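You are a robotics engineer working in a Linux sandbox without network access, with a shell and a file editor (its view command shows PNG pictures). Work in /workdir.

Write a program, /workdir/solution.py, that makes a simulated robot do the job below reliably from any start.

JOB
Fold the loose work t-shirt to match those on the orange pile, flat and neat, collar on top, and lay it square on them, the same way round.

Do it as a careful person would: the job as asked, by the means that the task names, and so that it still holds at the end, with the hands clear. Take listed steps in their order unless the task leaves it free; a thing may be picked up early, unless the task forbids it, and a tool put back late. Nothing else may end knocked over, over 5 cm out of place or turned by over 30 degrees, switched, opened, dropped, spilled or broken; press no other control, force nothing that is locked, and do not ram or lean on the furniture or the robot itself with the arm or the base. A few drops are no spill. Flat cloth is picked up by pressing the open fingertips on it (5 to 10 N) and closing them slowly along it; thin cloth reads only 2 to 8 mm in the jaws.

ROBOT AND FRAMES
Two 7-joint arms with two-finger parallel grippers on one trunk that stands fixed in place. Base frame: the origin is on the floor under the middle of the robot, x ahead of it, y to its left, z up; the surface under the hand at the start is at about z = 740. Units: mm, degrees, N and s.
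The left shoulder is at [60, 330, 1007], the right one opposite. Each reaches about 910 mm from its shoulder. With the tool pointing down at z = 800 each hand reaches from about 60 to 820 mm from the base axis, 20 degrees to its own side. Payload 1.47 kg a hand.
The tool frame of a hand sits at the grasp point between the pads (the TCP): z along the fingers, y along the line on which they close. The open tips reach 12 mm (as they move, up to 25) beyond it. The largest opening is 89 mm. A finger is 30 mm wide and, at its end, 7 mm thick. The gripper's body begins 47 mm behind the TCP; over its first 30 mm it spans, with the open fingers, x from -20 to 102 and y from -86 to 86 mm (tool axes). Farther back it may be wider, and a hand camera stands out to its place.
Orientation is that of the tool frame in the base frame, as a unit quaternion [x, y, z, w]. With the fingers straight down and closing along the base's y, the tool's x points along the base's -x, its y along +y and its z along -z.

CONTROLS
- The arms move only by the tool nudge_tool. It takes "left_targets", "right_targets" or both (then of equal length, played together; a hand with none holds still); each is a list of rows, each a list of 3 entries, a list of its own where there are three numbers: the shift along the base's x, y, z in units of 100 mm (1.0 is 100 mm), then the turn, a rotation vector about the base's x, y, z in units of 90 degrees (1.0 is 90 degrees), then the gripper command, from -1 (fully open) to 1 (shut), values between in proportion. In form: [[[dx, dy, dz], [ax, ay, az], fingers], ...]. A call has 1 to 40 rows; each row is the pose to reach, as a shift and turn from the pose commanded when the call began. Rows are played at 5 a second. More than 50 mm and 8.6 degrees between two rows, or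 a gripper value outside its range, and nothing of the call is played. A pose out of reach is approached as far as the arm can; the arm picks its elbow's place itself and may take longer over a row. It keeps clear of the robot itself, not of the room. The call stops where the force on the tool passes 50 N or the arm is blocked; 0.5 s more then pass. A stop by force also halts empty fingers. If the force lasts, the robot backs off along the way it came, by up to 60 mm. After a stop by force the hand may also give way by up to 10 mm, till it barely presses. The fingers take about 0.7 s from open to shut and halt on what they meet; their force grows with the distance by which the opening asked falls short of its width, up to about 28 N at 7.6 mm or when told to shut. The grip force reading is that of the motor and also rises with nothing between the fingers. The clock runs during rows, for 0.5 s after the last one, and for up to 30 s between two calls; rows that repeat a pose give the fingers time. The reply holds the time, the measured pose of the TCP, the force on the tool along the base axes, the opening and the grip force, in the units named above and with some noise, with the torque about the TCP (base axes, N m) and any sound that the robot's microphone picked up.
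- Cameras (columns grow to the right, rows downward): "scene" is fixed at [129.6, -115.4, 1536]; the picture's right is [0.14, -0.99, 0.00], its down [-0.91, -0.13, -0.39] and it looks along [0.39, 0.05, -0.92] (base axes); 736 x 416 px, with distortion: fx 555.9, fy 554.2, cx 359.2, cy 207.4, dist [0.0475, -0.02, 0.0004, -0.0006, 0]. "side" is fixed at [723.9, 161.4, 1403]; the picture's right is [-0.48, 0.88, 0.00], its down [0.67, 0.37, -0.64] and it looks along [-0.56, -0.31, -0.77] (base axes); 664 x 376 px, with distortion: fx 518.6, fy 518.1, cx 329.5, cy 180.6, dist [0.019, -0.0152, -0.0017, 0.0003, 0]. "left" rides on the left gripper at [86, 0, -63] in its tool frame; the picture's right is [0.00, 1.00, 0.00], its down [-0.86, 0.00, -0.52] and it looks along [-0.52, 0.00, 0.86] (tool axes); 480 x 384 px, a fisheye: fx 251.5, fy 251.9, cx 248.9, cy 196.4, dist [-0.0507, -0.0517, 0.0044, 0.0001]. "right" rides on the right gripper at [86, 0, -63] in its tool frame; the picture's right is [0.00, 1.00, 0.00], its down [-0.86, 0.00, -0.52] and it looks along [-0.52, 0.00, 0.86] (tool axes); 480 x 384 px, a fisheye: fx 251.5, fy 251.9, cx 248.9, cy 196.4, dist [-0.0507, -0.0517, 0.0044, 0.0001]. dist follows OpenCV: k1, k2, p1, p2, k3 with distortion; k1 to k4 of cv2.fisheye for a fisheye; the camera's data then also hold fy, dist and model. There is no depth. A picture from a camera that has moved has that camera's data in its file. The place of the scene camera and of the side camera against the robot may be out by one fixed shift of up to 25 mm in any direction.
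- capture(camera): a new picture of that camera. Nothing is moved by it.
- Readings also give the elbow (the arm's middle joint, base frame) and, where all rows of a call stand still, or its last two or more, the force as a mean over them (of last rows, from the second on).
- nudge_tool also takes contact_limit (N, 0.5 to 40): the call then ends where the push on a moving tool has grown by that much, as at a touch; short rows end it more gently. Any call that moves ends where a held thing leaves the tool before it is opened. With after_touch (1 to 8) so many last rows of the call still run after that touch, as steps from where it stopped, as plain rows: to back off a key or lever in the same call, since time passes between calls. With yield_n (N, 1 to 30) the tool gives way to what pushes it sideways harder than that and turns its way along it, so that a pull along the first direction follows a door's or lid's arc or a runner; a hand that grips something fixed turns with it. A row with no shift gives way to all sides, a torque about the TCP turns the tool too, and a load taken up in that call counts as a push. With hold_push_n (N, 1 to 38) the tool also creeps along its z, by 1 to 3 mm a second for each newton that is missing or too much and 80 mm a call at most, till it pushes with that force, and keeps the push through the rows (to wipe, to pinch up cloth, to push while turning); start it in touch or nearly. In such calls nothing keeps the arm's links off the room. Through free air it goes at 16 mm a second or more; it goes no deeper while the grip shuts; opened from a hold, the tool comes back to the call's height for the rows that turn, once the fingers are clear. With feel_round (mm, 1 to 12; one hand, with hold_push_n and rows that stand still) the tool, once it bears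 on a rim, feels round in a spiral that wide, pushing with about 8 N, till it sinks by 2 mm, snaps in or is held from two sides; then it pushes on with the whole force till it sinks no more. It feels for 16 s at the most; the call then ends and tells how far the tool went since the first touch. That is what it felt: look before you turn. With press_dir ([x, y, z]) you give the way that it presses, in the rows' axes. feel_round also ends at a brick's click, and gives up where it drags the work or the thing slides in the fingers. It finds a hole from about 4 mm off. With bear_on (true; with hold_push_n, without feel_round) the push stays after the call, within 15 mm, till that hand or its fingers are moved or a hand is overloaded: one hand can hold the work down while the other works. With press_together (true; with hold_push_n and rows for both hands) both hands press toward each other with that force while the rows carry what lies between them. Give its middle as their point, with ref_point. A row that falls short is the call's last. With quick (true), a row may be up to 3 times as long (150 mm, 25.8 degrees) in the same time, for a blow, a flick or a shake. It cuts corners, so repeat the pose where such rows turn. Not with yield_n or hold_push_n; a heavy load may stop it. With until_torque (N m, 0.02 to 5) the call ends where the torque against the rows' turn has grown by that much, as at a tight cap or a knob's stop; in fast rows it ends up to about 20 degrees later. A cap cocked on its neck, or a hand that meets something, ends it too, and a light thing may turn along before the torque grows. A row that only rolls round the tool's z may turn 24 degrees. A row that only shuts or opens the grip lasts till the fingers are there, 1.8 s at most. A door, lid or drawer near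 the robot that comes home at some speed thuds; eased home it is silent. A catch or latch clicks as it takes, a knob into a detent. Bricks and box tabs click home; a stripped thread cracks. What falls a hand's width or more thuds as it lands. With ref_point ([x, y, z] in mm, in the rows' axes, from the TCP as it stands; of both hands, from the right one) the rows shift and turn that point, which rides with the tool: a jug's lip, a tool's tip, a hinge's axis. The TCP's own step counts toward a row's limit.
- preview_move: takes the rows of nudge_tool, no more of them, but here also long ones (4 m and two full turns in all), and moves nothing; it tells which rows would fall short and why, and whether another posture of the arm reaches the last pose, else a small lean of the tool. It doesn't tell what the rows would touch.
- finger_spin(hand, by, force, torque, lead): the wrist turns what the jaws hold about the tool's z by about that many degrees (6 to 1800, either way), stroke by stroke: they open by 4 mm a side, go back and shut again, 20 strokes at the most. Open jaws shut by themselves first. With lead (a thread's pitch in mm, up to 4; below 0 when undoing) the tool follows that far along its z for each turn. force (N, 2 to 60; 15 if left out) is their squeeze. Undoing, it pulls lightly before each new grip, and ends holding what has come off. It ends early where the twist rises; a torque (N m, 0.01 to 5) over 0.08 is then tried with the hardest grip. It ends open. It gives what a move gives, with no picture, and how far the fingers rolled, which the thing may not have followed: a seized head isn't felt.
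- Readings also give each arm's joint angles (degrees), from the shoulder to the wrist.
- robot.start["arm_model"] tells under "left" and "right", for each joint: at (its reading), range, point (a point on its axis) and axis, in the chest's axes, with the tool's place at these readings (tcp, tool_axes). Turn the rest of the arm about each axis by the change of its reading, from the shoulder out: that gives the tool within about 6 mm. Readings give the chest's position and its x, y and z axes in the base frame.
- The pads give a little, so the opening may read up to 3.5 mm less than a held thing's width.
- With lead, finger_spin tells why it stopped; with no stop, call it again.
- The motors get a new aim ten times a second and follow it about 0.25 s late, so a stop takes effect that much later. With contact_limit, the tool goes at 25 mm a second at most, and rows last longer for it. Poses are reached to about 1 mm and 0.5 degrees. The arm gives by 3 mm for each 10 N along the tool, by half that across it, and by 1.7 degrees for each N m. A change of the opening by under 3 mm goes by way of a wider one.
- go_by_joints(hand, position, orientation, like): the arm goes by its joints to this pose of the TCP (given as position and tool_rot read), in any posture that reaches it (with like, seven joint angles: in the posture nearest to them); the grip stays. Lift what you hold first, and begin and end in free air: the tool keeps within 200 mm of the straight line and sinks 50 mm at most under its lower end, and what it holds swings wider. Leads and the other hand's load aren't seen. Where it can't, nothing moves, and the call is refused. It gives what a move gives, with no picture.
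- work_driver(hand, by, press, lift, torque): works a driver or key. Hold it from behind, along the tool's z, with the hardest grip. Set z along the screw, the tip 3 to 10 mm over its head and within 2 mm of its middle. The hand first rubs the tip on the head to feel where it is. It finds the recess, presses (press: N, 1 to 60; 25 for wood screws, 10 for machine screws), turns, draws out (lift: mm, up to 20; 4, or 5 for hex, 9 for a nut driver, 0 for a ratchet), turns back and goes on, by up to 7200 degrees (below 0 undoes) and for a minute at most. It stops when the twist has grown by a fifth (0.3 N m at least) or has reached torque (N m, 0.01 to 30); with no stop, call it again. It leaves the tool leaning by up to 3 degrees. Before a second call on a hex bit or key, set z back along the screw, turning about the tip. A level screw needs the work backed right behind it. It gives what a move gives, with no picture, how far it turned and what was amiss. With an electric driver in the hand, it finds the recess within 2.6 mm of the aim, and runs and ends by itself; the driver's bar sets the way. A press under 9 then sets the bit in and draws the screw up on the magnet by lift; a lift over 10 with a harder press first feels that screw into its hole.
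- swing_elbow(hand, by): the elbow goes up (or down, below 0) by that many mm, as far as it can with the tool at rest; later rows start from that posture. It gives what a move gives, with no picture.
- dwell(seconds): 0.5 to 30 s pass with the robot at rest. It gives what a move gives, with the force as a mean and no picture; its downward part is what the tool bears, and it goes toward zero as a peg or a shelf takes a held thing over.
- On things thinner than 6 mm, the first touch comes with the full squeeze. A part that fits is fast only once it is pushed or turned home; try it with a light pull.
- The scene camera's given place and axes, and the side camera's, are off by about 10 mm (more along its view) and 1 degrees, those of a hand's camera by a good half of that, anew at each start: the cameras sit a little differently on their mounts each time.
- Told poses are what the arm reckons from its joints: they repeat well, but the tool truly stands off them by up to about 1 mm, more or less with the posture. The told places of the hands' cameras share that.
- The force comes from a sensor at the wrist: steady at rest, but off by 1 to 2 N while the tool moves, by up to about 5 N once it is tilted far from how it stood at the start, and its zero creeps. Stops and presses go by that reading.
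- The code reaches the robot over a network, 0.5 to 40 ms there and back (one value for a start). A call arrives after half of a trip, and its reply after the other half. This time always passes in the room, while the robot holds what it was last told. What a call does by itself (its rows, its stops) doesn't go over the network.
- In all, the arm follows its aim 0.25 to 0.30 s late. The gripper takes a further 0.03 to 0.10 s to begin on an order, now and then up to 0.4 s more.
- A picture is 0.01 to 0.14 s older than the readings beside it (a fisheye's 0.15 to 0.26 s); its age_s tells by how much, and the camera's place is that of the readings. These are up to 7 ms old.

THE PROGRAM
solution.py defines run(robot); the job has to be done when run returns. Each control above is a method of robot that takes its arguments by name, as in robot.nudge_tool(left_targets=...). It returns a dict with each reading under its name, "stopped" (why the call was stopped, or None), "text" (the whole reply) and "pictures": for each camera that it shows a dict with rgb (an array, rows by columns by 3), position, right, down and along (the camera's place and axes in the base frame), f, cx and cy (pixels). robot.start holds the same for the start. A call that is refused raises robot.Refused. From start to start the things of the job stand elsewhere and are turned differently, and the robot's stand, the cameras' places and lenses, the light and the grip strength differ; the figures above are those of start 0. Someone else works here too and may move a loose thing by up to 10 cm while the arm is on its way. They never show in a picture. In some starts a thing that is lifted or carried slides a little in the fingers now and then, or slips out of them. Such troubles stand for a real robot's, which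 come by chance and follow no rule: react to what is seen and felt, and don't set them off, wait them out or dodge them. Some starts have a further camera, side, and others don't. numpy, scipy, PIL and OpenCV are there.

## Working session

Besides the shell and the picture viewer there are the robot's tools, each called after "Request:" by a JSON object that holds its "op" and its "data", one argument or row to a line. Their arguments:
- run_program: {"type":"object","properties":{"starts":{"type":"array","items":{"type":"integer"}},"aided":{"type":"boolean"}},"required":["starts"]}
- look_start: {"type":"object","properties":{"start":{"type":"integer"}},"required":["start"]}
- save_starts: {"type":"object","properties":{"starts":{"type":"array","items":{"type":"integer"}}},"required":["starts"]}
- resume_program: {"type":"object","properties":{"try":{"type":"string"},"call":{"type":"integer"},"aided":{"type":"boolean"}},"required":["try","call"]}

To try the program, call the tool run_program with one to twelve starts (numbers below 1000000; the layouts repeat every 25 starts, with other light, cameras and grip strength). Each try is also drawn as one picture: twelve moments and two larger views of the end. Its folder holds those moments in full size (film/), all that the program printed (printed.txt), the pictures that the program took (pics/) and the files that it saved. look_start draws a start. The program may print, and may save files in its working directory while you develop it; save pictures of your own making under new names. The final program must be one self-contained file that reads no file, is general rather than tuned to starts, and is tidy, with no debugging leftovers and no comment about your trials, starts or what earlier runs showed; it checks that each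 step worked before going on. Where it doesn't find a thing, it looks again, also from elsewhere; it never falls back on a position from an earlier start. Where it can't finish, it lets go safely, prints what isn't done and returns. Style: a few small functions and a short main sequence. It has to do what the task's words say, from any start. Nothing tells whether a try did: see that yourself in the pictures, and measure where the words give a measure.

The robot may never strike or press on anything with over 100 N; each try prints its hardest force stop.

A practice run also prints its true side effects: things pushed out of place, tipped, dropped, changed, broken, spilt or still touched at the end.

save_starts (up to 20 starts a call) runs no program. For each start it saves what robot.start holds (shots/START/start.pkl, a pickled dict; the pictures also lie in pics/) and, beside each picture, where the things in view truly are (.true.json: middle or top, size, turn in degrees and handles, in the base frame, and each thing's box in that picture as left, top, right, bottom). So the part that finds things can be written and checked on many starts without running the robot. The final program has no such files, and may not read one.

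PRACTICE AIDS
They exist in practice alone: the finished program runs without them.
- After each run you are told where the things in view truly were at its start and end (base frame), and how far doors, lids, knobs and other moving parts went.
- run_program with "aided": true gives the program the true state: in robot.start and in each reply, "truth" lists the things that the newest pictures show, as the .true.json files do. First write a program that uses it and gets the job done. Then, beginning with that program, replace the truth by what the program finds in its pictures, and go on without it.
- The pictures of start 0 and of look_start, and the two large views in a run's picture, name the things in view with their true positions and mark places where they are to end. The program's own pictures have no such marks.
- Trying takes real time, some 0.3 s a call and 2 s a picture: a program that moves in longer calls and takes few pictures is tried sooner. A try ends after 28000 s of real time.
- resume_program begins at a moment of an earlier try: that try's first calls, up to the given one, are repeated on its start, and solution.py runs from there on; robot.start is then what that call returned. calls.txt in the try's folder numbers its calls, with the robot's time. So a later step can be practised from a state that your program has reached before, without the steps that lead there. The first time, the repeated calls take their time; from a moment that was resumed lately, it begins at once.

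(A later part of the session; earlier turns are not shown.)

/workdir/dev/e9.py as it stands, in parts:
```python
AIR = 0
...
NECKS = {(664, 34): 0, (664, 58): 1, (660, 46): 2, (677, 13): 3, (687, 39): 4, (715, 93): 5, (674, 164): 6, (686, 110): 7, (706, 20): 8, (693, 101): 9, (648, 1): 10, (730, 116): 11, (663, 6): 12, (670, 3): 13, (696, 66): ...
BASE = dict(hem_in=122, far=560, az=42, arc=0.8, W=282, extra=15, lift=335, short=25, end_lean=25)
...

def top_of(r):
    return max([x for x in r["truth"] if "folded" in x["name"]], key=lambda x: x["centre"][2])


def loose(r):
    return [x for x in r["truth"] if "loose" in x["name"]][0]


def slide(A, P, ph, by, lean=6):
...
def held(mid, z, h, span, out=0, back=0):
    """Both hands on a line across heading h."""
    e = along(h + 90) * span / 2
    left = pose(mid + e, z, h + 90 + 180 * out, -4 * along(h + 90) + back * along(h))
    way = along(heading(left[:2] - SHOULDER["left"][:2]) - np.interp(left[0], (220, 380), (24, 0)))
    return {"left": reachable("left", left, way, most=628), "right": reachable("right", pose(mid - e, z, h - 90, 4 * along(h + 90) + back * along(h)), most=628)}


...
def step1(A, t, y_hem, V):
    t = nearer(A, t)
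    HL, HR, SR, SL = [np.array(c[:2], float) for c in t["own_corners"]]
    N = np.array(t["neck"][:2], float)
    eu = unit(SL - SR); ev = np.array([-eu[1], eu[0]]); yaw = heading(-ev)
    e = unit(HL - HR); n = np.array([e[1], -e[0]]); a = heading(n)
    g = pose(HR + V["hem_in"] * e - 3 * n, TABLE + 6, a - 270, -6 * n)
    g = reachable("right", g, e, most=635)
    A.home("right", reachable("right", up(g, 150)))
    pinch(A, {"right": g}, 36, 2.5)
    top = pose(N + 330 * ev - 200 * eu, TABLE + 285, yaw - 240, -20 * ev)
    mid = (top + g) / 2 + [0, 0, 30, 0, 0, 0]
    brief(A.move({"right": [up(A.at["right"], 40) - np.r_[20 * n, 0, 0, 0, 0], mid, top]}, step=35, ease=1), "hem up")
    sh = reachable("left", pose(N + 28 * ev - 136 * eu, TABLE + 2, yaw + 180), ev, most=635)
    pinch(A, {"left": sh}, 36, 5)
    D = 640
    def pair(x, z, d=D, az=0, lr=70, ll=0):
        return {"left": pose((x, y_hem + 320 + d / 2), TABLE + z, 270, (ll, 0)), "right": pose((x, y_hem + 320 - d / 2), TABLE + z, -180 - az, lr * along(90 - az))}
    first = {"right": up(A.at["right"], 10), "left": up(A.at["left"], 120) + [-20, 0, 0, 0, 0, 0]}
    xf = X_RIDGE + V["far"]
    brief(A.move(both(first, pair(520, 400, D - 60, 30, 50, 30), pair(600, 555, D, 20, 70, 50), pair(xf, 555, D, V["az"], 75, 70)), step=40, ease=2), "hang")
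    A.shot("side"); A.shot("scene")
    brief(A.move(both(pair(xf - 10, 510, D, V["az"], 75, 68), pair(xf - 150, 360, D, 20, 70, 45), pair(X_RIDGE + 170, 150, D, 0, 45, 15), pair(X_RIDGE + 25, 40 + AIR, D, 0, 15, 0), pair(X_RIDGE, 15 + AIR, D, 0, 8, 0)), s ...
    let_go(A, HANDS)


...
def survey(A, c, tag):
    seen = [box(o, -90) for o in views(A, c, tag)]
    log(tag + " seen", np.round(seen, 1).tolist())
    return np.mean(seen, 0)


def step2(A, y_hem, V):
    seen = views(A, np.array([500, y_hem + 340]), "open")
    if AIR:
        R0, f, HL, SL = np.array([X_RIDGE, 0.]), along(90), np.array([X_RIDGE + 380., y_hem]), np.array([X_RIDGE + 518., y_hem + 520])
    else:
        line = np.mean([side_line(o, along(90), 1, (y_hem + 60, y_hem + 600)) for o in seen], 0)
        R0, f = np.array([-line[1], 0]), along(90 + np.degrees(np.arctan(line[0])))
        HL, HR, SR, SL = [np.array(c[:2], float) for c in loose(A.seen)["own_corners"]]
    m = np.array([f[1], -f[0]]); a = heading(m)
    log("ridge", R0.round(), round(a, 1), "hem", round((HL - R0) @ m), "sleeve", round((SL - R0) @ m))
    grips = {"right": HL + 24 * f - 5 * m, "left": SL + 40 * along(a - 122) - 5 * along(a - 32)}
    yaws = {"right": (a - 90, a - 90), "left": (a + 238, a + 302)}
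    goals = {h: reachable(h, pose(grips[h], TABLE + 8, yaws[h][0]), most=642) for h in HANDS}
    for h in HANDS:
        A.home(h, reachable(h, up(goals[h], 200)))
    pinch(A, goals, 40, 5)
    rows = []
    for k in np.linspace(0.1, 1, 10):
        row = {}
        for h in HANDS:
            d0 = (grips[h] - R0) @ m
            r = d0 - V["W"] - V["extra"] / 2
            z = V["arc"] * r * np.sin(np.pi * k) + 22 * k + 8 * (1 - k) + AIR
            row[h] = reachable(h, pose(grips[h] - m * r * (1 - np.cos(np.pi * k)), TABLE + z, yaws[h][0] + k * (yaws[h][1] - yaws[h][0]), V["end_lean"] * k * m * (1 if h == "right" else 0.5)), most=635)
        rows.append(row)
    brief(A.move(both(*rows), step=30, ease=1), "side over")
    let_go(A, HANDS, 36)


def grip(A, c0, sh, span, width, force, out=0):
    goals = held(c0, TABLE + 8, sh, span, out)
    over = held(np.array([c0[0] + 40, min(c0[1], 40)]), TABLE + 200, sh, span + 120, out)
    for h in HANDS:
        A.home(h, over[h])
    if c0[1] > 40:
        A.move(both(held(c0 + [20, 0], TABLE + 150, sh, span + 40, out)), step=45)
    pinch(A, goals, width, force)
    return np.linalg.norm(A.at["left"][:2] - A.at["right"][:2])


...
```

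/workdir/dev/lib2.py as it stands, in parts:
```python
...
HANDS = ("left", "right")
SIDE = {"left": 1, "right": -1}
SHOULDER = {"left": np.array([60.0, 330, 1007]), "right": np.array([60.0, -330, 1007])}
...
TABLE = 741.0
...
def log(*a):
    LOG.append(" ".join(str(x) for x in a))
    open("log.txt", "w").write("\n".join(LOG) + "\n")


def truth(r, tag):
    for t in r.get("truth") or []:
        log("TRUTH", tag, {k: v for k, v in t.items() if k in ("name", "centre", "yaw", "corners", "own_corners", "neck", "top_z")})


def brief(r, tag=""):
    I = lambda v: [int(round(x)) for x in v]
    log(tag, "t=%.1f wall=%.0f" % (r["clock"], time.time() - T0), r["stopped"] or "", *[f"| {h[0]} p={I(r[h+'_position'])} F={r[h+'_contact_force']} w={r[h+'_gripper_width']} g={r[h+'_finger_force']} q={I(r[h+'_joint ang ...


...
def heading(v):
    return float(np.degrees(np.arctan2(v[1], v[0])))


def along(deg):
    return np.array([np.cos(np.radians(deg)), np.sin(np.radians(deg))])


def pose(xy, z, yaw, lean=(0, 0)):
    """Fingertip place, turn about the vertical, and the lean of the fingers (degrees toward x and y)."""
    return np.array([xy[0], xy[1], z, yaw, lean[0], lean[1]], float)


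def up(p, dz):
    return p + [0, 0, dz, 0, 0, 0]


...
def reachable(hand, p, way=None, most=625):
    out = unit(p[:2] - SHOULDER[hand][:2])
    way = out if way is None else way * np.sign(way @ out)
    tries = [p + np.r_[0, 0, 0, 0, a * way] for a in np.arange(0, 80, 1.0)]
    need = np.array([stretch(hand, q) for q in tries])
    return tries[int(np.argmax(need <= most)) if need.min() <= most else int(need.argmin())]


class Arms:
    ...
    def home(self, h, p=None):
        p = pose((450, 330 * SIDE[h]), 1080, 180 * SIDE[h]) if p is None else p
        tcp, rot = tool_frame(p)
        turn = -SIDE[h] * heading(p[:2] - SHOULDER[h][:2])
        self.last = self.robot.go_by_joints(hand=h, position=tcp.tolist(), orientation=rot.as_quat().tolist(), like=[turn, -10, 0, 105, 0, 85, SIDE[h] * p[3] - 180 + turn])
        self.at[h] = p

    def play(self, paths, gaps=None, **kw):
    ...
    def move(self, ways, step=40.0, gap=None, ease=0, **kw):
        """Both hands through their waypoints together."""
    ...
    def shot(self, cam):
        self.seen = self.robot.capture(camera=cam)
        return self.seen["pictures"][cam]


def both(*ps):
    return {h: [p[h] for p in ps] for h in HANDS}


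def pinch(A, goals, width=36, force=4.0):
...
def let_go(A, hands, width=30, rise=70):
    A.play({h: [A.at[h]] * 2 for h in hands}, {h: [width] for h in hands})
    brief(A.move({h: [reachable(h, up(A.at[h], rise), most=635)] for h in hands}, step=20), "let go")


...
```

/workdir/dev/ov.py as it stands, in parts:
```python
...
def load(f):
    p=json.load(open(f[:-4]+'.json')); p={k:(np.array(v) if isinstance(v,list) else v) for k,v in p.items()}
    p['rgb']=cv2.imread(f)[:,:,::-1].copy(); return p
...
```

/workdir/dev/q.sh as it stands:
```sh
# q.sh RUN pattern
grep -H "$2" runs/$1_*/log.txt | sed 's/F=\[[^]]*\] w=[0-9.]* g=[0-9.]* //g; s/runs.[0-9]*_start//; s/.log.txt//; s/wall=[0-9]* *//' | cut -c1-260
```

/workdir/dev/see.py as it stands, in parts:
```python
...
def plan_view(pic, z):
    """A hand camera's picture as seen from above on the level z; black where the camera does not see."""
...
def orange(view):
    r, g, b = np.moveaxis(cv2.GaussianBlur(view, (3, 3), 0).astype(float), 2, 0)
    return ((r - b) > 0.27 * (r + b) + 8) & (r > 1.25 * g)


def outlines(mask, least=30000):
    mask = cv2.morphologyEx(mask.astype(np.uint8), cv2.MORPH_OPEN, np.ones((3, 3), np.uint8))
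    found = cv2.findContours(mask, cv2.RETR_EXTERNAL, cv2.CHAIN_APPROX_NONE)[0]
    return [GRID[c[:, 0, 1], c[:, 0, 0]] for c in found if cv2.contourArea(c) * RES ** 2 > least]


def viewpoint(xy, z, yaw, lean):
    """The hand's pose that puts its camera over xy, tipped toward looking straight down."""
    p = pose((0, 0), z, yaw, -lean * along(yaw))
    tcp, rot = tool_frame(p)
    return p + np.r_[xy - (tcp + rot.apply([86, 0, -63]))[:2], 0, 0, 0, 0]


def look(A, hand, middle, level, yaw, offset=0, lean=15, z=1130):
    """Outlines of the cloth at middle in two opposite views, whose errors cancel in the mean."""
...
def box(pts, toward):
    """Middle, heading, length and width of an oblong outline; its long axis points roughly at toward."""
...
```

View /workdir/dev/m.png

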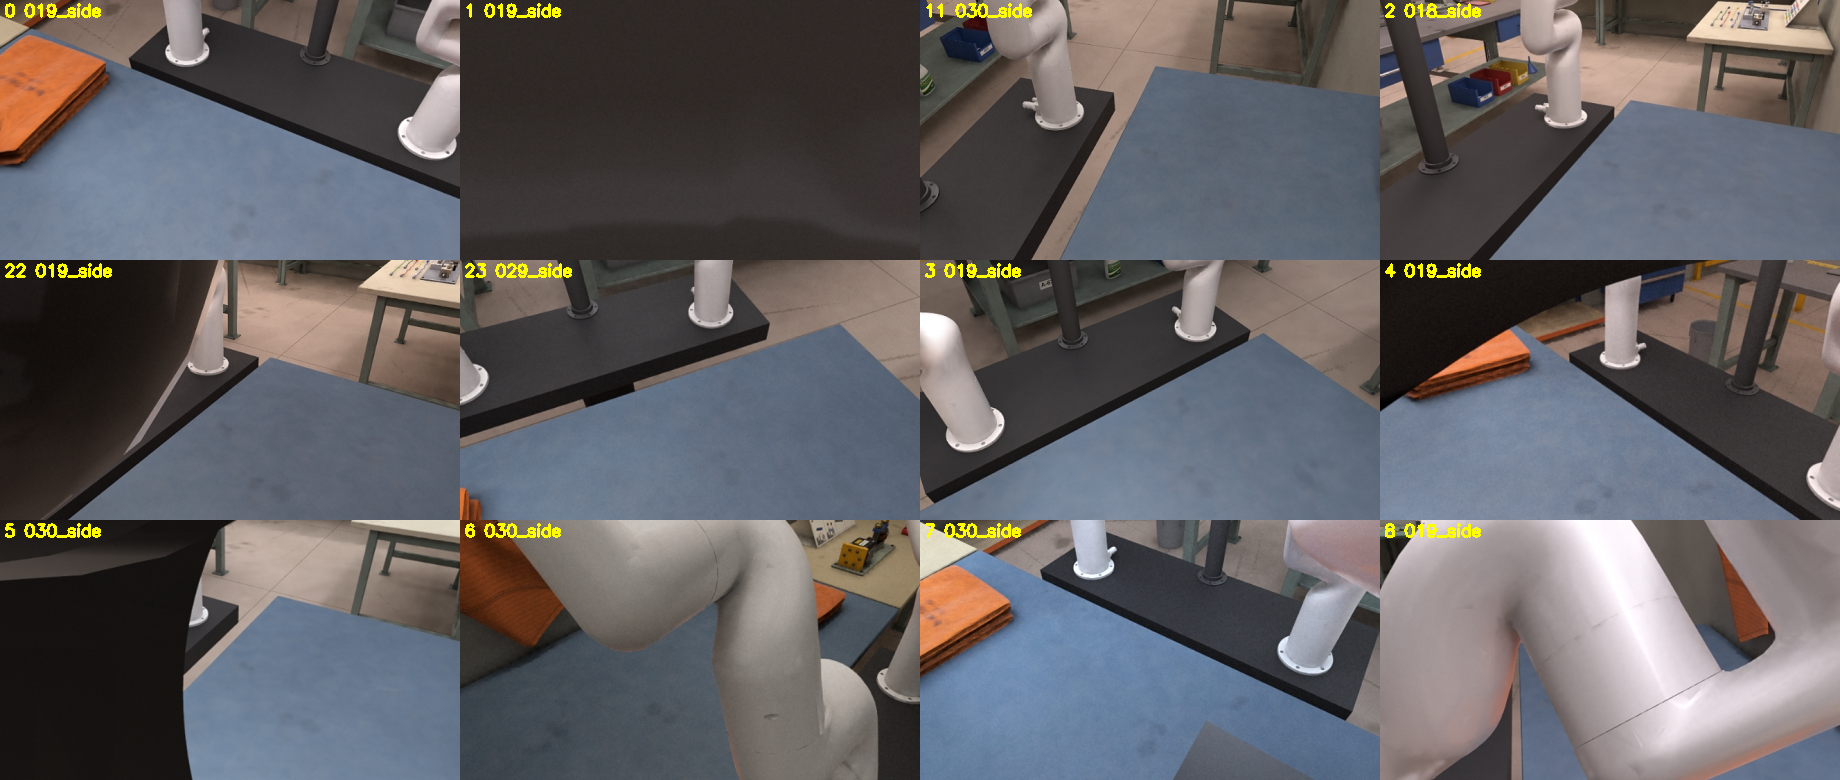

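```bash
cd /workdir; python3 - <<'EOF'
import json,glob,numpy as np,cv2,re
for s in (1,22,4,5,6,8):
    d=f'runs/019_start{s}/'
    c=json.load(open(d+'pics/000_side.json'))['position']
    l=[x for x in open(d+'log.txt') if x.startswith('hang ')][0]
    print(s,np.round(c),re.findall(r'p=\[[^]]*\]',l))
ims=[]
for s in (1,4,22,5):
    L=sorted(glob.glob(f'runs/019_start{s}/pics/*_left.png'))
    a=cv2.imread(L[3]); b=cv2.imread(L[6])
    ims.append(np.vstack([cv2.resize(a[90:250,50:250],None,fx=2.3,fy=2.3,interpolation=cv2.INTER_CUBIC),cv2.resize(b[70:270,110:310],None,fx=2.3,fy=2.3,interpolation=cv2.INTER_CUBIC)]))
cv2.imwrite('dev/m.png',np.hstack(ims))
EOF
```

```text
1 [ 620. -387. 1327.] ['p=[831, 390, 1300]', 'p=[834, -267, 1301]']
22 [ 664. -458. 1268.] ['p=[801, 391, 1300]', 'p=[809, -267, 1303]']
4 [ 728.  428. 1287.] ['p=[801, 390, 1301]', 'p=[809, -267, 1303]']
5 [ 637. -403. 1308.] ['p=[800, 391, 1301]', 'p=[810, -268, 1302]']
6 [  27.  527. 1387.] ['p=[801, 394, 1300]', 'p=[810, -263, 1302]']
8 [ 249. -617. 1252.] ['p=[801, 391, 1301]', 'p=[809, -267, 1302]']
```

View /workdir/dev/m.png

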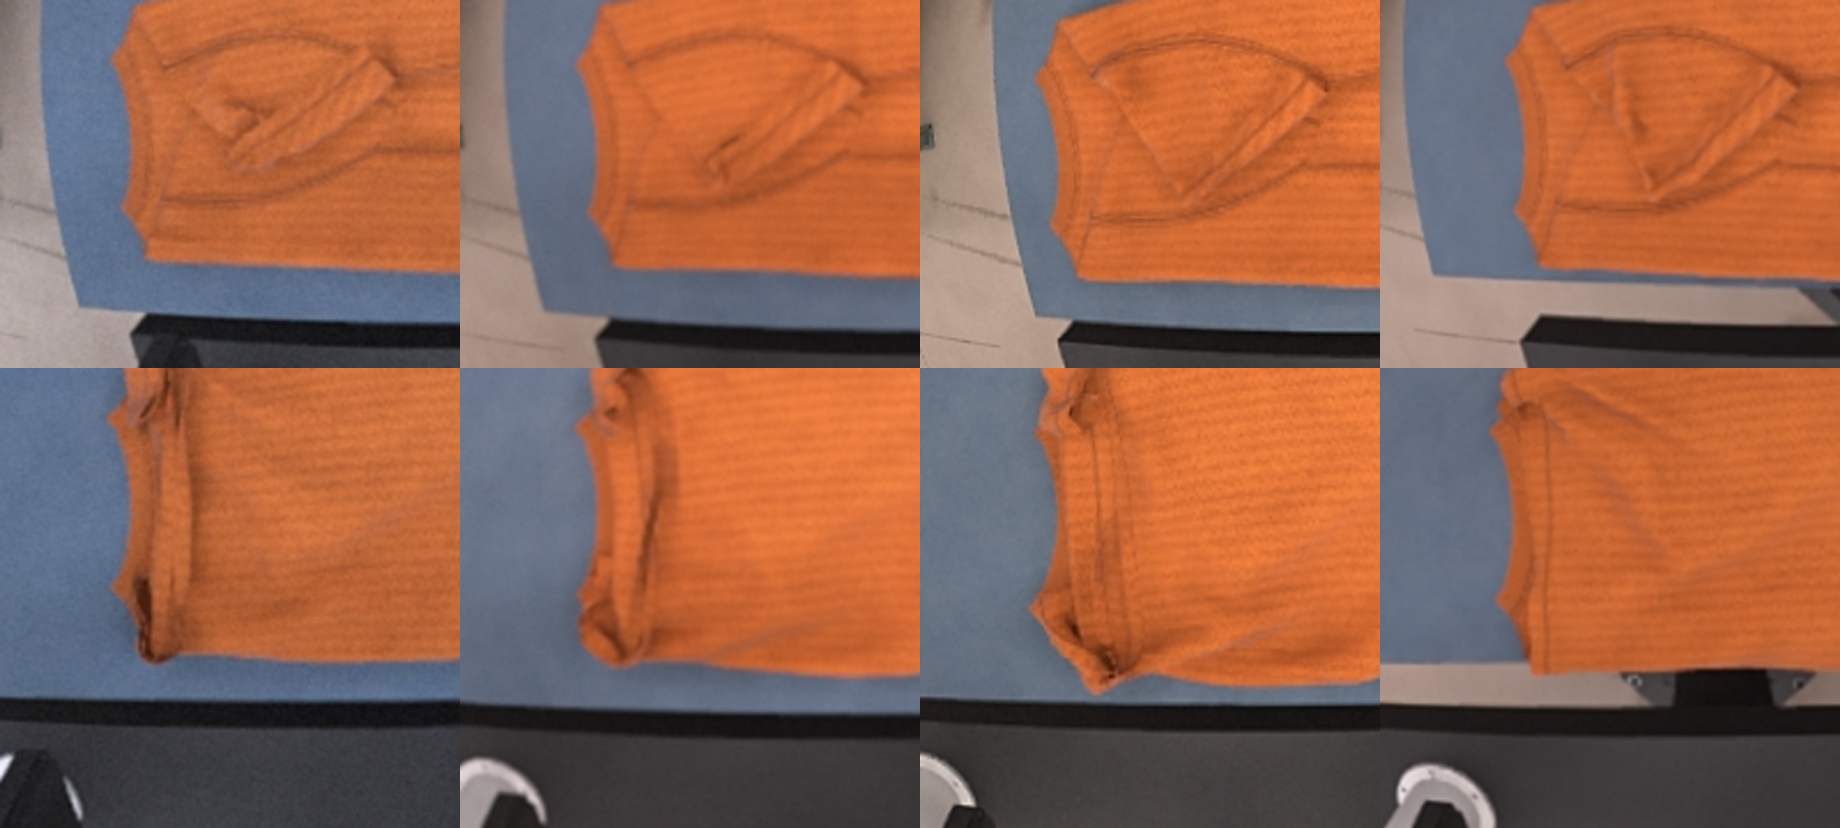

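```bash
cd /workdir; python3 - <<'EOF'
s=open('dev/e9.py').read()
a=s.index('BASE = '); b=s.index('def top_of')
s=s[:a]+'''BASE = dict(hem_in=85, far=545, az=42, arc=0.7, W=282, extra=15, lift=300, short=30, end_lean=0, back=0, sleeve="tip", sbite=30, hbite=22)
# grips: angle of the closing line, inner finger along, across, opening, sweep, lean, force
H = {1: (0, 15, 20, 30, 0, 4, 5), 2: (0, 22, 20, 36, 1, 6, 6), 3: (45, 20, 20, 40, 1, 6, 6), 4: (45, 26, 26, 48, 0.5, 6, 6), 5: (90, 17, 20, 36, 0.5, 6, 6), 6: (90, 17, 30, 48, 0.5, 6, 6)}
T = {1: (0, 42, 20, 52, 1, 9, 8), 2: (0, 42, 20, 52, 1, 14, 15), 3: (45, 36, 32, 60, 1, 8, 8), 4: (45, 36, 32, 60, 1, 12, 15), 5: (90, 30, 30, 44, 1, 10, 8), 6: (90, 30, 40, 54, 1, 10, 15)}
VARS = {0: dict(H=1, T=1), 1: dict(H=2, T=2, hem_in=95), 2: dict(H=3, T=3, sbite=38), 3: dict(H=4, T=4, sbite=24), 4: dict(H=5, T=5, sleeve="cuff", sbite=14), 5: dict(H=6, T=6, sleeve="cuff", sbite=18),
        6: dict(H=1, T=4, back=25, end_lean=-20), 7: dict(H=2, T=5, back=25, hem_in=95, end_lean=-20, sleeve="cuff", sbite=22), 8: dict(H=3, T=6, back=25, hem_in=75, sbite=38, end_lean=-20),
        11: dict(H=4, T=1, back=25, hem_in=75, hbite=16), 22: dict(H=5, T=2, back=25, hbite=16), 23: dict(H=6, T=3, back=25, sbite=24)}
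X_RIDGE = 285


'''+s[b:]
s=s.replace('N + 28 * ev - 136 * eu','N + 32 * ev - 146 * eu')
a=s.index('    grips = {"right": HL'); b=s.index('    goals = {h: reachable(h, pose(grips[h]')
s=s[:a]+'''    if V["sleeve"] == "tip":
        sl, yl = SL - (V["sbite"] - 20) * along(a + 7), (a + 277, a + 263)
    else:
        sl, yl = SL + 40 * along(a - 124) - (V["sbite"] - 20) * along(a - 34), (a + 236, a + 304)
    grips = {"right": HL + 20 * f - (V["hbite"] - 20) * m, "left": sl}
    yaws = {"right": (a - 90, a - 90), "left": yl}
'''+s[b:]
s=s.replace('V["end_lean"] * k * m * (1 if h == "right" else 0.5)','V["end_lean"] * k * m')
s=s.replace('''    pinch(A, goals, 40, 5)
''','''    pinch(A, goals, 40, 5)
    A.shot("left"); A.shot("right")
''')
s=s.replace('    A.shot("side"); A.shot("scene")\n','')
a=s.index('def grip(A')
s=s[:a]+'''def corner_of(outline, C, a, b):
    for _ in range(3):
        s, t = (outline - C) @ a, (outline - C) @ b
        C = C + a * np.median(s[(t > 10) & (t < 35) & (abs(s) < 60)])
        s = (outline - C) @ a
        C = C + b * np.median(t[(s > 18) & (s < 50) & (abs(t) < 50)])
    return C


def grip(A, S, end, spec, tag):
    """end: +1 the end that the heading points to, -1 the other."""
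    angle, da, db, width, sweep, lean, force = spec
    sh = S[2]
    a = -end * along(sh)
    bs = {h: -SIDE[h] * along(sh + 90) for h in HANDS}
    Cs = {h: S[:2] - a * S[3] / 2 - bs[h] * S[4] / 2 for h in HANDS}
    twist = {h: SIDE[h] * end * angle for h in HANDS}
    cs = {h: along(heading(a) + twist[h]) for h in HANDS}
    def at(h, z, gap=width):
        xy = Cs[h] + da * a + db * bs[h] - cs[h] * (width - sweep * (width - gap)) / 2
        return reachable(h, pose(xy, TABLE + z, sh + (270 if h == "left" else -90) + twist[h], lean * cs[h]), along(heading(cs[h]) + 90), most=642)
    mid = (Cs["left"] + Cs["right"]) / 2
    over = held(np.array([mid[0] + 40, np.clip(mid[1], -150, 40)]), TABLE + 200, sh, 360, 1)
    for h in HANDS:
        A.home(h, over[h])
    A.move({h: [reachable(h, pose(at(h, 0)[:2], TABLE + 110, at(h, 0)[3]), most=635)] for h in HANDS}, step=45, gap=width)
    A.play({h: [A.at[h]] for h in HANDS})
    for h in HANDS:
        pic = A.shot(h)
        if not AIR:
            C = corner_of(np.vstack(outlines(orange(plan_view(pic, 748)), 3000)), Cs[h], a, bs[h])
            log(tag, "corner", h, C.round(), "moved", (C - Cs[h]).round())
            Cs[h] = C
    A.move({h: [at(h, 50), at(h, 8 + AIR)] for h in HANDS}, step=25)
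    gaps = [width] * 3 + list(np.arange(width - 5, 7, -5.0)) + [0]
    if not AIR:
        brief(A.play({h: [at(h, 8, g) for g in gaps] for h in HANDS}, {h: gaps for h in HANDS}, hold_push_n=force, press_dir=[0, 0, -1]), tag + " pinch")
    A.shot("left"); A.shot("right")
    span = (A.at["left"][:2] - A.at["right"][:2]) @ along(sh + 90)
    return (A.at["left"][:2] + A.at["right"][:2]) / 2, span, twist


def carried(mid, z, h, span, twist, k, back=0):
    ps = held(mid, z + AIR, h, span, 1, back)
    return {n: p + [0, 0, 0, k * twist[n], 0, 0] for n, p in ps.items()}


def job(robot):
    A = Arms(robot)
    t = robot.start["truth"][0]
    lay = NECKS.get((int(t["neck"][0]), int(t["neck"][1])), -1)
    V = {**BASE, **VARS.get(lay, {})}
    log("layout", lay, VARS.get(lay))
    A.home("left")
    A.home("right", viewpoint(np.array([470, -560]), 1130, -90, 15))
    A.shot("right"); truth(A.seen, "pile")
    pile = top_of(A.seen)
    P = np.array(pile["centre"][:2], float); ph = pile["yaw"] + 90; ptop = 799
    edge = max((P + 143 * along(ph + 90) + k * along(ph))[1] for k in (-186, 186))
    y_hem = max(-230, edge + 85)
    log("y_hem", y_hem)
    step1(A, t, y_hem, V)
    step2(A, y_hem, V)
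    S = survey(A, np.array([420, y_hem + 340]), "strip")
    if AIR:
        S = np.array([400, y_hem + 320, -90, 700, 282])
    sh = S[2]
    c0, Wd, tw = grip(A, S, 1, H[V["H"]], "hem")
    at = lambda s, z, k: carried(c0 - s * along(sh), TABLE + z, sh, Wd, tw, k)
    brief(A.move(both(at(0, 60, 0.8), at(-15, 200, 0.4), at(-30, V["lift"], 0.2)), step=30, ease=1), "drawn")
    brief(A.move(both(at(60, V["lift"], 0), at(160, 290, 0), at(260, 260, -0.1)), step=35, ease=1), "upright")
    A.shot("right"); A.shot("left"); truth(A.seen, "upright")
    N = c0 - 480 * along(sh) if AIR else np.array(loose(A.seen)["neck"][:2], float)
    end = N + V["short"] * along(sh)
    log("neck from grip", (c0 - N) @ along(sh), (c0 - N) @ along(sh + 90))
    way = [carried(end + s * along(sh), TABLE + z, sh, Wd, tw, -k, -k * V["back"]) for s, z, k in ((110, 190, 0.4), (40, 95, 0.7), (0, 34, 1))]
    brief(A.move(both(*way), step=30, ease=1), "halved")
    A.shot("right")
    let_go(A, HANDS, 44)
    c = N + 160 * along(sh)
    S = survey(A, c, "packet")
    if AIR:
        S = np.array([*c, sh, 365, 286])
    sh = S[2]
    fg = 181 - 50
    by = next(k for k in range(0, 400, 5) if np.linalg.norm(P + fg * along(ph) + (120 + k) * along(ph + 90) - SHOULDER["left"][:2]) < 825)
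    log("by", by)
    slide(A, P, ph, by)
    P0 = P + by * along(ph + 90)
    A.move({"right": [reachable("right", viewpoint(P0, 1100, -90, 15))]}, step=110, quick=True)
    A.shot("right"); truth(A.seen, "near")
    pile = top_of(A.seen)
    P = np.array(pile["centre"][:2], float); ph = pile["yaw"] + 90
    if AIR:
        P = P0
    c0, Wd, tw = grip(A, S, -1, T[V["T"]], "tail")
    L = (S[:2] + along(sh) * S[3] / 2 - c0) @ along(sh)
    fg = L - 181
    way = [carried(c0 + s * along(sh), TABLE + z, sh, Wd, tw, k) for s, z, k in ((10, 80, 0.8), (80, 210, 0.4), (160, 310, 0.1), (185, 400, 0))]
    brief(A.move(both(*way), step=35, ease=1), "hanging")
    A.shot("left"); A.shot("right"); truth(A.seen, "hanging")
    c1 = c0 + 185 * along(sh)
    f0 = fg - L + 5
    om = P + f0 * along(ph)
    way = [carried(c1 + (om - c1) * k ** 2, TABLE + 415, sh + (ph - sh) * min(1, k * 1.25), Wd, tw, 0) for k in np.linspace(0.1, 1, 10)]
    brief(A.move(both(*way), step=35, ease=3), "over pile")
    A.shot("left"); A.shot("right"); truth(A.seen, "over")
    kk = min(1, 25 / max(1, abs(tw["left"])))
    way = [carried(P + f * along(ph), ptop + z, ph, Wd, tw, -k * kk) for f, z, k in ((f0, L - 10, 0), (f0 + 60, L - 50, 0.1), (f0 + 170, L - 150, 0.4), (fg - 30, 60, 0.8), (fg, 22, 1))]
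    brief(A.move(both(*way), step=30, ease=1), "landed")
    A.shot("left"); A.shot("right"); truth(A.seen, "landed")
    let_go(A, HANDS, 44)
    A.move({"left": [up(A.at["left"], 60) + [-40, 60, 0, 0, 0, 0], pose((450, 250), 1050, 200)], "right": [up(A.at["right"], 60) + [-40, 0, 0, 0, 0, 0], pose(P, 1100, -130)]}, step=110, gap=89, quick=True)
    A.home("right", viewpoint(P, 1130, -90, 15))
    log("end seen", np.round([box(c, 0) for c in look(A, "right", P, ptop + 10, -90)], 1).tolist()); truth(A.seen, "placed")
    brief(A.last, "end")
    slide(A, P, ph, -by - 6)
'''
s=s.replace('AIR = 0','AIR = 40')
open('dev/e10.py','w').write(s)
EOF
cat dev/lib2.py dev/see.py dev/e10.py > solution.py
```

```text
(no output)
```

Request:
{"op": "run_program", "data": {
  "starts": [0,3,5,8,23,22],
  "aided": true
}}

```text
start 0: the program ran to its end; ended at 168 s after 95 calls; force stops 0; side effects: none; picture: runs/020_start0/film.png
truly, at the start (base frame, mm): loose work t-shirt middle [455.0, 51.0, 744.0], its own corners (two of the hem, then the upper outer ends) [[474.0, 364.0, 747.0], [642.0, -100.0, 746.0], [534.0, -328.0, 741.0], [531.0, 395.0, 741.0]], the middle of its top edge [664.0, 34.0, 742.0], 64% lying open
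truly, at the end (base frame, mm): loose work t-shirt middle [455.0, 51.0, 744.0], its own corners (two of the hem, then the upper outer ends) [[474.0, 364.0, 747.0], [642.0, -100.0, 746.0], [534.0, -328.0, 741.0], [531.0, 395.0, 741.0]], the middle of its top edge [664.0, 34.0, 742.0], 64% lying open; folded orange t-shirt middle [428.0, -577.0, 789.0], turned -87.0 degrees; folded orange t-shirt middle [437.0, -577.0, 769.0], turned -86.0 degrees; folded orange t-shirt middle [442.0, -574.0, 749.0], turned -88.0 degrees

start 3: the program ran to its end; ended at 168 s after 95 calls; force stops 0; side effects: none; picture: runs/020_start3/film.png
truly, at the start (base frame, mm): loose work t-shirt middle [468.0, 4.0, 744.0], its own corners (two of the hem, then the upper outer ends) [[448.0, 318.0, 747.0], [672.0, -122.0, 746.0], [593.0, -362.0, 741.0], [501.0, 356.0, 741.0]], the middle of its top edge [677.0, 13.0, 742.0], 64% lying open
truly, at the end (base frame, mm): loose work t-shirt middle [468.0, 4.0, 744.0], its own corners (two of the hem, then the upper outer ends) [[448.0, 318.0, 747.0], [672.0, -122.0, 746.0], [593.0, -362.0, 741.0], [501.0, 356.0, 741.0]], the middle of its top edge [677.0, 13.0, 742.0], 64% lying open; folded orange t-shirt middle [402.0, -623.0, 789.0], turned -87.0 degrees; folded orange t-shirt middle [412.0, -623.0, 769.0], turned -86.0 degrees; folded orange t-shirt middle [417.0, -620.0, 749.0], turned -89.0 degrees

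start 5: the program ran to its end; ended at 181 s after 102 calls; force stops 0; side effects: none; picture: runs/020_start5/film.png
truly, at the start (base frame, mm): loose work t-shirt middle [509.0, 132.0, 744.0], its own corners (two of the hem, then the upper outer ends) [[560.0, 442.0, 747.0], [680.0, -38.0, 746.0], [548.0, -254.0, 741.0], [620.0, 467.0, 741.0]], the middle of its top edge [715.0, 93.0, 742.0], 64% lying open
truly, at the end (base frame, mm): loose work t-shirt middle [509.0, 132.0, 744.0], its own corners (two of the hem, then the upper outer ends) [[560.0, 442.0, 747.0], [680.0, -38.0, 746.0], [548.0, -254.0, 741.0], [620.0, 467.0, 741.0]], the middle of its top edge [715.0, 93.0, 742.0], 64% lying open; folded orange t-shirt middle [548.0, -547.0, 789.0], turned -86.0 degrees; folded orange t-shirt middle [557.0, -546.0, 769.0], turned -85.0 degrees; folded orange t-shirt middle [563.0, -543.0, 749.0], turned -87.0 degrees

start 8: the program ran to its end; ended at 170 s after 95 calls; force stops 0; side effects: none; picture: runs/020_start8/film.png
truly, at the start (base frame, mm): loose work t-shirt middle [496.0, 30.0, 744.0], its own corners (two of the hem, then the upper outer ends) [[505.0, 343.0, 747.0], [689.0, -115.0, 746.0], [588.0, -347.0, 741.0], [561.0, 376.0, 741.0]], the middle of its top edge [706.0, 20.0, 742.0], 64% lying open; folded orange t-shirt middle [456.0, -574.0, 789.0], turned -83.0 degrees; folded orange t-shirt middle [465.0, -573.0, 769.0], turned -82.0 degrees; folded orange t-shirt middle [470.0, -565.0, 749.0], turned -84.0 degrees
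truly, at the end (base frame, mm): loose work t-shirt middle [496.0, 30.0, 744.0], its own corners (two of the hem, then the upper outer ends) [[505.0, 343.0, 747.0], [689.0, -115.0, 746.0], [588.0, -347.0, 741.0], [561.0, 376.0, 741.0]], the middle of its top edge [706.0, 20.0, 742.0], 64% lying open; folded orange t-shirt middle [456.0, -574.0, 789.0], turned -83.0 degrees; folded orange t-shirt middle [465.0, -573.0, 769.0], turned -82.0 degrees; folded orange t-shirt middle [470.0, -565.0, 749.0], turned -84.0 degrees

start 23: the program ran to its end; ended at 177 s after 102 calls; force stops 0; side effects: none; picture: runs/020_start23/film.png
truly, at the start (base frame, mm): loose work t-shirt middle [530.0, 119.0, 744.0], its own corners (two of the hem, then the upper outer ends) [[550.0, 432.0, 747.0], [717.0, -32.0, 746.0], [608.0, -261.0, 741.0], [607.0, 463.0, 741.0]], the middle of its top edge [739.0, 102.0, 742.0], 64% lying open
truly, at the end (base frame, mm): loose work t-shirt middle [530.0, 119.0, 744.0], its own corners (two of the hem, then the upper outer ends) [[550.0, 432.0, 747.0], [717.0, -32.0, 746.0], [608.0, -261.0, 741.0], [607.0, 463.0, 741.0]], the middle of its top edge [739.0, 102.0, 742.0], 64% lying open; folded orange t-shirt middle [529.0, -457.0, 789.0], turned -96.0 degrees; folded orange t-shirt middle [539.0, -469.0, 769.0], turned -95.0 degrees; folded orange t-shirt middle [544.0, -466.0, 749.0], turned -97.0 degrees

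start 22: the program ran to its end; ended at 175 s after 95 calls; force stops 0; side effects: none; picture: runs/020_start22/film.png
truly, at the start (base frame, mm): loose work t-shirt middle [458.0, -18.0, 744.0], its own corners (two of the hem, then the upper outer ends) [[469.0, 296.0, 747.0], [648.0, -165.0, 746.0], [545.0, -396.0, 741.0], [526.0, 328.0, 741.0]], the middle of its top edge [667.0, -31.0, 742.0], 64% lying open
truly, at the end (base frame, mm): loose work t-shirt middle [458.0, -18.0, 744.0], its own corners (two of the hem, then the upper outer ends) [[469.0, 296.0, 747.0], [648.0, -165.0, 746.0], [545.0, -396.0, 741.0], [526.0, 328.0, 741.0]], the middle of its top edge [667.0, -31.0, 742.0], 64% lying open; folded orange t-shirt middle [421.0, -656.0, 789.0], turned -96.0 degrees; folded orange t-shirt middle [431.0, -668.0, 769.0], turned -95.0 degrees; folded orange t-shirt middle [436.0, -665.0, 749.0], turned -98.0 degrees
```

```bash
cd /workdir; bash dev/q.sh 020 TROUBLE; for s in 23; do grep -v TRUTH runs/020_start$s/log.txt | sed 's/F=\[[^]]*\] w=[0-9.]* g=[0-9.]* //g' | cut -c1-260; done; tail -qn2 runs/020_*/log.txt | cut -c1-250
```

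```text
3:TROUBLE: None ['left hand out of reach, approached as far as the arm can: row 2 (row 2: the arm is stretched; short by 15.0 mm and 6.0 degrees)']
8:TROUBLE: None ['left hand out of reach, approached as far as the arm can: row 2 (row 2: the arm is stretched; short by 16.0 mm and 7.0 degrees)']
layout 23 {'H': 6, 'T': 3, 'back': 25, 'sbite': 24}
y_hem -210.34107479455338
air pinch t=10.1 wall=12  | l p=[450, 330, 1105] q=[0, -17, 0, 111, 0, 85, 0] | r p=[402, -48, 834] q=[21, 7, 19, 133, -3, 41, 32]
nearer t=11.6 wall=13  | l p=[450, 330, 1105] q=[0, -17, 0, 111, 0, 85, 0] | r p=[352, -108, 844] q=[20, -9, 18, 148, 4, 39, 24]
let go t=13.9 wall=16  | l p=[450, 330, 1105] q=[0, -17, 0, 111, 0, 85, 0] | r p=[352, -108, 915] q=[20, -17, 17, 142, 6, 54, 22]
air pinch t=18.1 wall=22  | l p=[450, 330, 1105] q=[0, -17, 0, 111, 0, 85, 0] | r p=[638, -11, 832] q=[29, 52, -1, 61, 2, 73, 98]
hem up t=21.3 wall=25  | l p=[450, 330, 1105] q=[0, -17, 0, 111, 0, 85, 0] | r p=[352, -157, 1048] q=[34, -42, 3, 144, -11, 61, 101]
air pinch t=23.9 wall=27  | l p=[656, -102, 829] q=[32, 62, 12, 46, -16, 66, 43] | r p=[352, -157, 1049] q=[34, -42, 3, 144, -11, 61, 101]
hang t=31.6 wall=35  | l p=[806, 429, 1304] q=[4, 20, -15, 72, 35, 21, 58] | r p=[814, -228, 1303] q=[147, -47, -111, 52, 6, 42, 39]
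laid t=37.0 wall=40  | l p=[284, 429, 820] q=[-10, -32, -18, 172, -14, 40, 76] | r p=[285, -214, 820] q=[49, -36, -35, 173, -20, 37, 35]
let go t=40.0 wall=44  | l p=[285, 430, 891] q=[-9, -44, -16, 165, -13, 58, 76] | r p=[285, -214, 891] q=[49, -49, -29, 166, -17, 56, 37]
ridge [285.   0.] -0.0 hem 380 sleeve 518
air pinch t=57.3 wall=64  | l p=[797, 309, 834] q=[3, 63, -3, 44, 3, 67, 98] | r p=[663, -190, 834] q=[12, 37, 2, 88, -1, 55, -76]
side over t=62.2 wall=70  | l p=[349, 310, 828] q=[3, -21, 1, 164, 1, 37, 87] | r p=[486, -191, 828] q=[14, 8, 4, 132, -1, 39, -71]
let go t=64.4 wall=73  | l p=[350, 309, 899] q=[3, -31, 1, 157, 1, 54, 86] | r p=[486, -191, 898] q=[14, 1, 5, 128, 0, 51, -72]
strip seen [[548.1, 97.7, -86.1, 734.2, 301.8, -4.3], [538.0, 99.1, -86.4, 732.0, 309.1, -4.3]]
drawn t=91.1 wall=105  | l p=[529, -243, 1103] q=[51, 37, -2, 53, 5, 63, 66] | r p=[264, -254, 1105] q=[22, -53, 0, 136, -1, 94, 40]
upright t=94.7 wall=108  | l p=[537, 37, 1066] q=[32, 20, -2, 74, 3, 89, 21] | r p=[263, 35, 1066] q=[32, -15, 26, 115, 4, 76, 48]
neck from grip 480.0 5.684341886080802e-14
halved t=98.4 wall=114  | l p=[537, 215, 838] q=[22, 23, 0, 109, -24, 64, -54] | r p=[262, 217, 837] q=[40, 23, 28, 124, -17, 11, -10]
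let go t=101.5 wall=119  | l p=[536, 216, 908] q=[22, 17, 1, 106, -23, 73, -57] | r p=[264, 216, 908] q=[31, 15, 38, 123, -8, 21, -17]
packet seen [[545.1, 96.5, -86.6, 736.1, 293.3, -4.7], [533.5, 93.6, -87.1, 727.9, 306.8, -4.5]]
by 150
down t=117.8 wall=136  | l p=[407, 97, 1155] q=[42, -3, -10, 88, 4, 102, -148] | r p=[510, -645, 878] q=[-35, 22, -2, 102, 7, 59, -125]
pushed t=121.2 wall=140  | l p=[407, 97, 1155] q=[42, -3, -10, 88, 4, 102, -148] | r p=[528, -466, 878] q=[-22, 10, 4, 120, 6, 52, -106]
hanging t=141.3 wall=165  | l p=[531, 81, 1205] q=[25, 18, 3, 55, 1, 104, 28] | r p=[267, 80, 1205] q=[60, 1, 5, 77, -4, 100, 64]
over pile t=146.7 wall=172  | l p=[382, -152, 1221] q=[50, 20, 8, 52, -1, 95, 141] | r p=[355, -422, 1220] q=[62, -44, -40, 95, -26, 116, -66]
landed t=151.3 wall=178  | l p=[716, -184, 882] q=[37, 61, 1, 53, 6, 30, 142] | r p=[699, -458, 886] q=[133, -58, -118, 69, -45, 78, -50]
let go t=154.3 wall=184  | l p=[716, -184, 951] q=[37, 57, 0, 48, 6, 38, 143] | r p=[699, -458, 956] q=[136, -55, -116, 61, -43, 87, -52]
end seen [[522.5, -456.2, -7.2, 343.9, 268.0, 1.3], [525.0, -444.8, -5.3, 346.9, 256.9, -5.4]]
end t=163.8 wall=196  | l p=[451, 249, 1075] q=[15, -16, -3, 115, -1, 80, 32] | r p=[545, -242, 1154] q=[6, 9, 14, 76, -17, 100, 108]
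down t=171.2 wall=203  | l p=[451, 249, 1075] q=[15, -16, -3, 115, -1, 80, 32] | r p=[564, -120, 878] q=[25, 22, -1, 103, -6, 58, -56]
pushed t=174.8 wall=206  | l p=[451, 249, 1075] q=[15, -16, -3, 115, -1, 80, 32] | r p=[545, -306, 878] q=[12, 10, -7, 120, -6, 51, -75]
down t=162.7 wall=187  | l p=[450, 250, 1075] F=[-0.2, 0.0, 0.0] w=88.8 g=0.1 q=[18, -16, -5, 115, -1, 80, 32] | r p=[412, -274, 878] F=[-0.2, 0.4, 0.3] w=88.8 g=0.1 q=[23, -14, -11, 147, -11, 48, -74]
pushed t=165.8 wall=190  | l p=[450, 250, 1075] F=[0.2, 0.0, 0.2] w=88.8 g=0.1 q=[18, -16, -5, 115, -1, 80, 32] | r p=[420, -425, 877] F=[-0.1, 0.3, -0.1] w=88.8 g=0.2 q=[12, -13, -24, 146, -16, 46, -94]
down t=167.7 wall=193  | l p=[450, 250, 1075] F=[-0.1, 0.0, -0.1] w=88.9 g=0.1 q=[15, -16, -3, 116, -1, 80, 33] | r p=[468, -220, 878] F=[0.0, 0.1, -0.2] w=88.9 g=0.1 q=[12, 0, 6, 133, -8, 50, -62]
pushed t=172.7 wall=198  | l p=[450, 250, 1075] F=[0.0, 0.0, -0.1] w=88.9 g=0.1 q=[15, -16, -3, 116, -1, 80, 33] | r p=[436, -505, 878] F=[0.1, 0.1, -0.2] w=88.9 g=0.0 q=[-6, -4, -16, 138, -10, 45, -99]
down t=171.2 wall=203  | l p=[451, 249, 1075] F=[-0.1, 0.0, -0.2] w=88.4 g=0.1 q=[15, -16, -3, 115, -1, 80, 32] | r p=[564, -120, 878] F=[0.3, -1.1, -0.4] w=88.7 g=0.0 q=[25, 22, -1, 103, -6, 58, -56]
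pushed t=174.8 wall=206  | l p=[451, 249, 1075] F=[-0.1, -0.2, 0.1] w=88.4 g=0.0 q=[15, -16, -3, 115, -1, 80, 32] | r p=[545, -306, 878] F=[0.2, -1.0, -0.5] w=88.7 g=0.0 q=[12, 10, -7, 120, -6, 51, -75]
down t=162.2 wall=189  | l p=[450, 248, 1075] F=[0.1, -0.1, 0.1] w=88.7 g=0.0 q=[22, -16, -9, 116, -2, 80, 34] | r p=[385, -290, 877] F=[-0.2, -0.1, 0.4] w=88.7 g=0.1 q=[25, -20, -15, 152, -15, 49, -72]
pushed t=165.6 wall=192  | l p=[450, 248, 1075] F=[0.3, -0.1, -0.1] w=88.7 g=0.1 q=[22, -16, -9, 116, -2, 80, 34] | r p=[394, -471, 878] F=[-0.3, 0.1, -0.1] w=88.7 g=0.1 q=[13, -17, -33, 148, -21, 46, -98]
down t=175.3 wall=201  | l p=[451, 250, 1075] F=[0.2, -0.2, 0.0] w=88.8 g=0.1 q=[16, -15, -4, 115, -1, 81, 33] | r p=[522, -179, 878] F=[0.2, -0.1, 0.5] w=88.4 g=0.0 q=[15, 10, 5, 119, -8, 52, -68]
pushed t=179.3 wall=205  | l p=[451, 249, 1075] F=[0.3, 0.2, -0.6] w=88.8 g=0.1 q=[16, -15, -4, 115, -1, 81, 33] | r p=[537, -395, 878] F=[0.1, 0.2, 0.3] w=88.4 g=0.0 q=[0, 8, -5, 123, -7, 48, -95]
down t=164.7 wall=192  | l p=[451, 250, 1075] F=[0.3, -0.4, -0.1] w=88.7 g=0.0 q=[20, -15, -7, 115, -2, 80, 33] | r p=[419, -273, 878] F=[-0.6, 0.3, 0.0] w=88.7 g=0.0 q=[24, -13, -12, 146, -12, 48, -77]
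pushed t=167.6 wall=194  | l p=[452, 250, 1075] F=[0.5, -0.3, -0.1] w=88.7 g=0.0 q=[20, -15, -7, 115, -2, 80, 33] | r p=[437, -422, 878] F=[-0.4, -0.1, 0.4] w=88.7 g=0.0 q=[14, -10, -25, 143, -14, 45, -98]
```

```bash
cd /workdir; for s in 3 8; do grep -B2 -A2 TROUBLE runs/020_start$s/log.txt | grep -v TRUTH | sed 's/F=\[[^]]*\] w=[0-9.]* g=[0-9.]* //g' | cut -c1-230; done
```

```text
strip seen [[502.6, -20.1, -79.5, 755.5, 319.7, -5.1], [475.7, -8.1, -79.8, 747.1, 316.2, -4.7]]
TROUBLE: None ['left hand out of reach, approached as far as the arm can: row 2 (row 2: the arm is stretched; short by 15.0 mm and 6.0 degrees)']
drawn t=83.2 wall=92  | l p=[525, -269, 1103] q=[51, 37, 1, 55, 3, 56, 59] | r p=[266, -281, 1106] q=[4, -55, 5, 136, 4, 95, 16]
upright t=85.8 wall=95  | l p=[534, 10, 1066] q=[33, 23, 0, 70, 2, 90, 29] | r p=[266, 10, 1066] q=[7, -26, 44, 118, 15, 79, 41]
strip seen [[512.6, 14.7, -84.4, 738.3, 314.3, -4.5], [520.1, 10.5, -85.2, 743.7, 315.3, -4.1]]
TROUBLE: None ['left hand out of reach, approached as far as the arm can: row 2 (row 2: the arm is stretched; short by 16.0 mm and 7.0 degrees)']
drawn t=84.9 wall=94  | l p=[528, -272, 1102] q=[48, 39, 6, 52, 0, 58, 60] | r p=[263, -284, 1106] q=[81, -70, -25, 133, -29, 110, 69]
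upright t=88.3 wall=97  | l p=[536, 6, 1066] q=[30, 24, 5, 68, 0, 91, 30] | r p=[263, 6, 1066] q=[103, -23, -34, 119, -17, 79, 69]
```

```bash
cd /workdir; python3 - <<'EOF'
s=open('dev/e10.py').read()
s=s.replace('''        return reachable(h, pose(xy, TABLE + z, sh + (270 if h == "left" else -90) + twist[h], lean * cs[h]), along(heading(cs[h]) + 90), most=642)
''','''        p = pose(xy, TABLE + z, sh + (270 if h == "left" else -90) + twist[h], lean * cs[h])
        return reachable(h, p if angle == 45 and end > 0 else reachable(h, p, along(heading(cs[h]) + 90), most=642), most=643)
''').replace('AIR = 40','AIR = 0')
open('dev/e10.py','w').write(s)
EOF
cat dev/lib2.py dev/see.py dev/e10.py > solution.py
```

```text
(no output)
```

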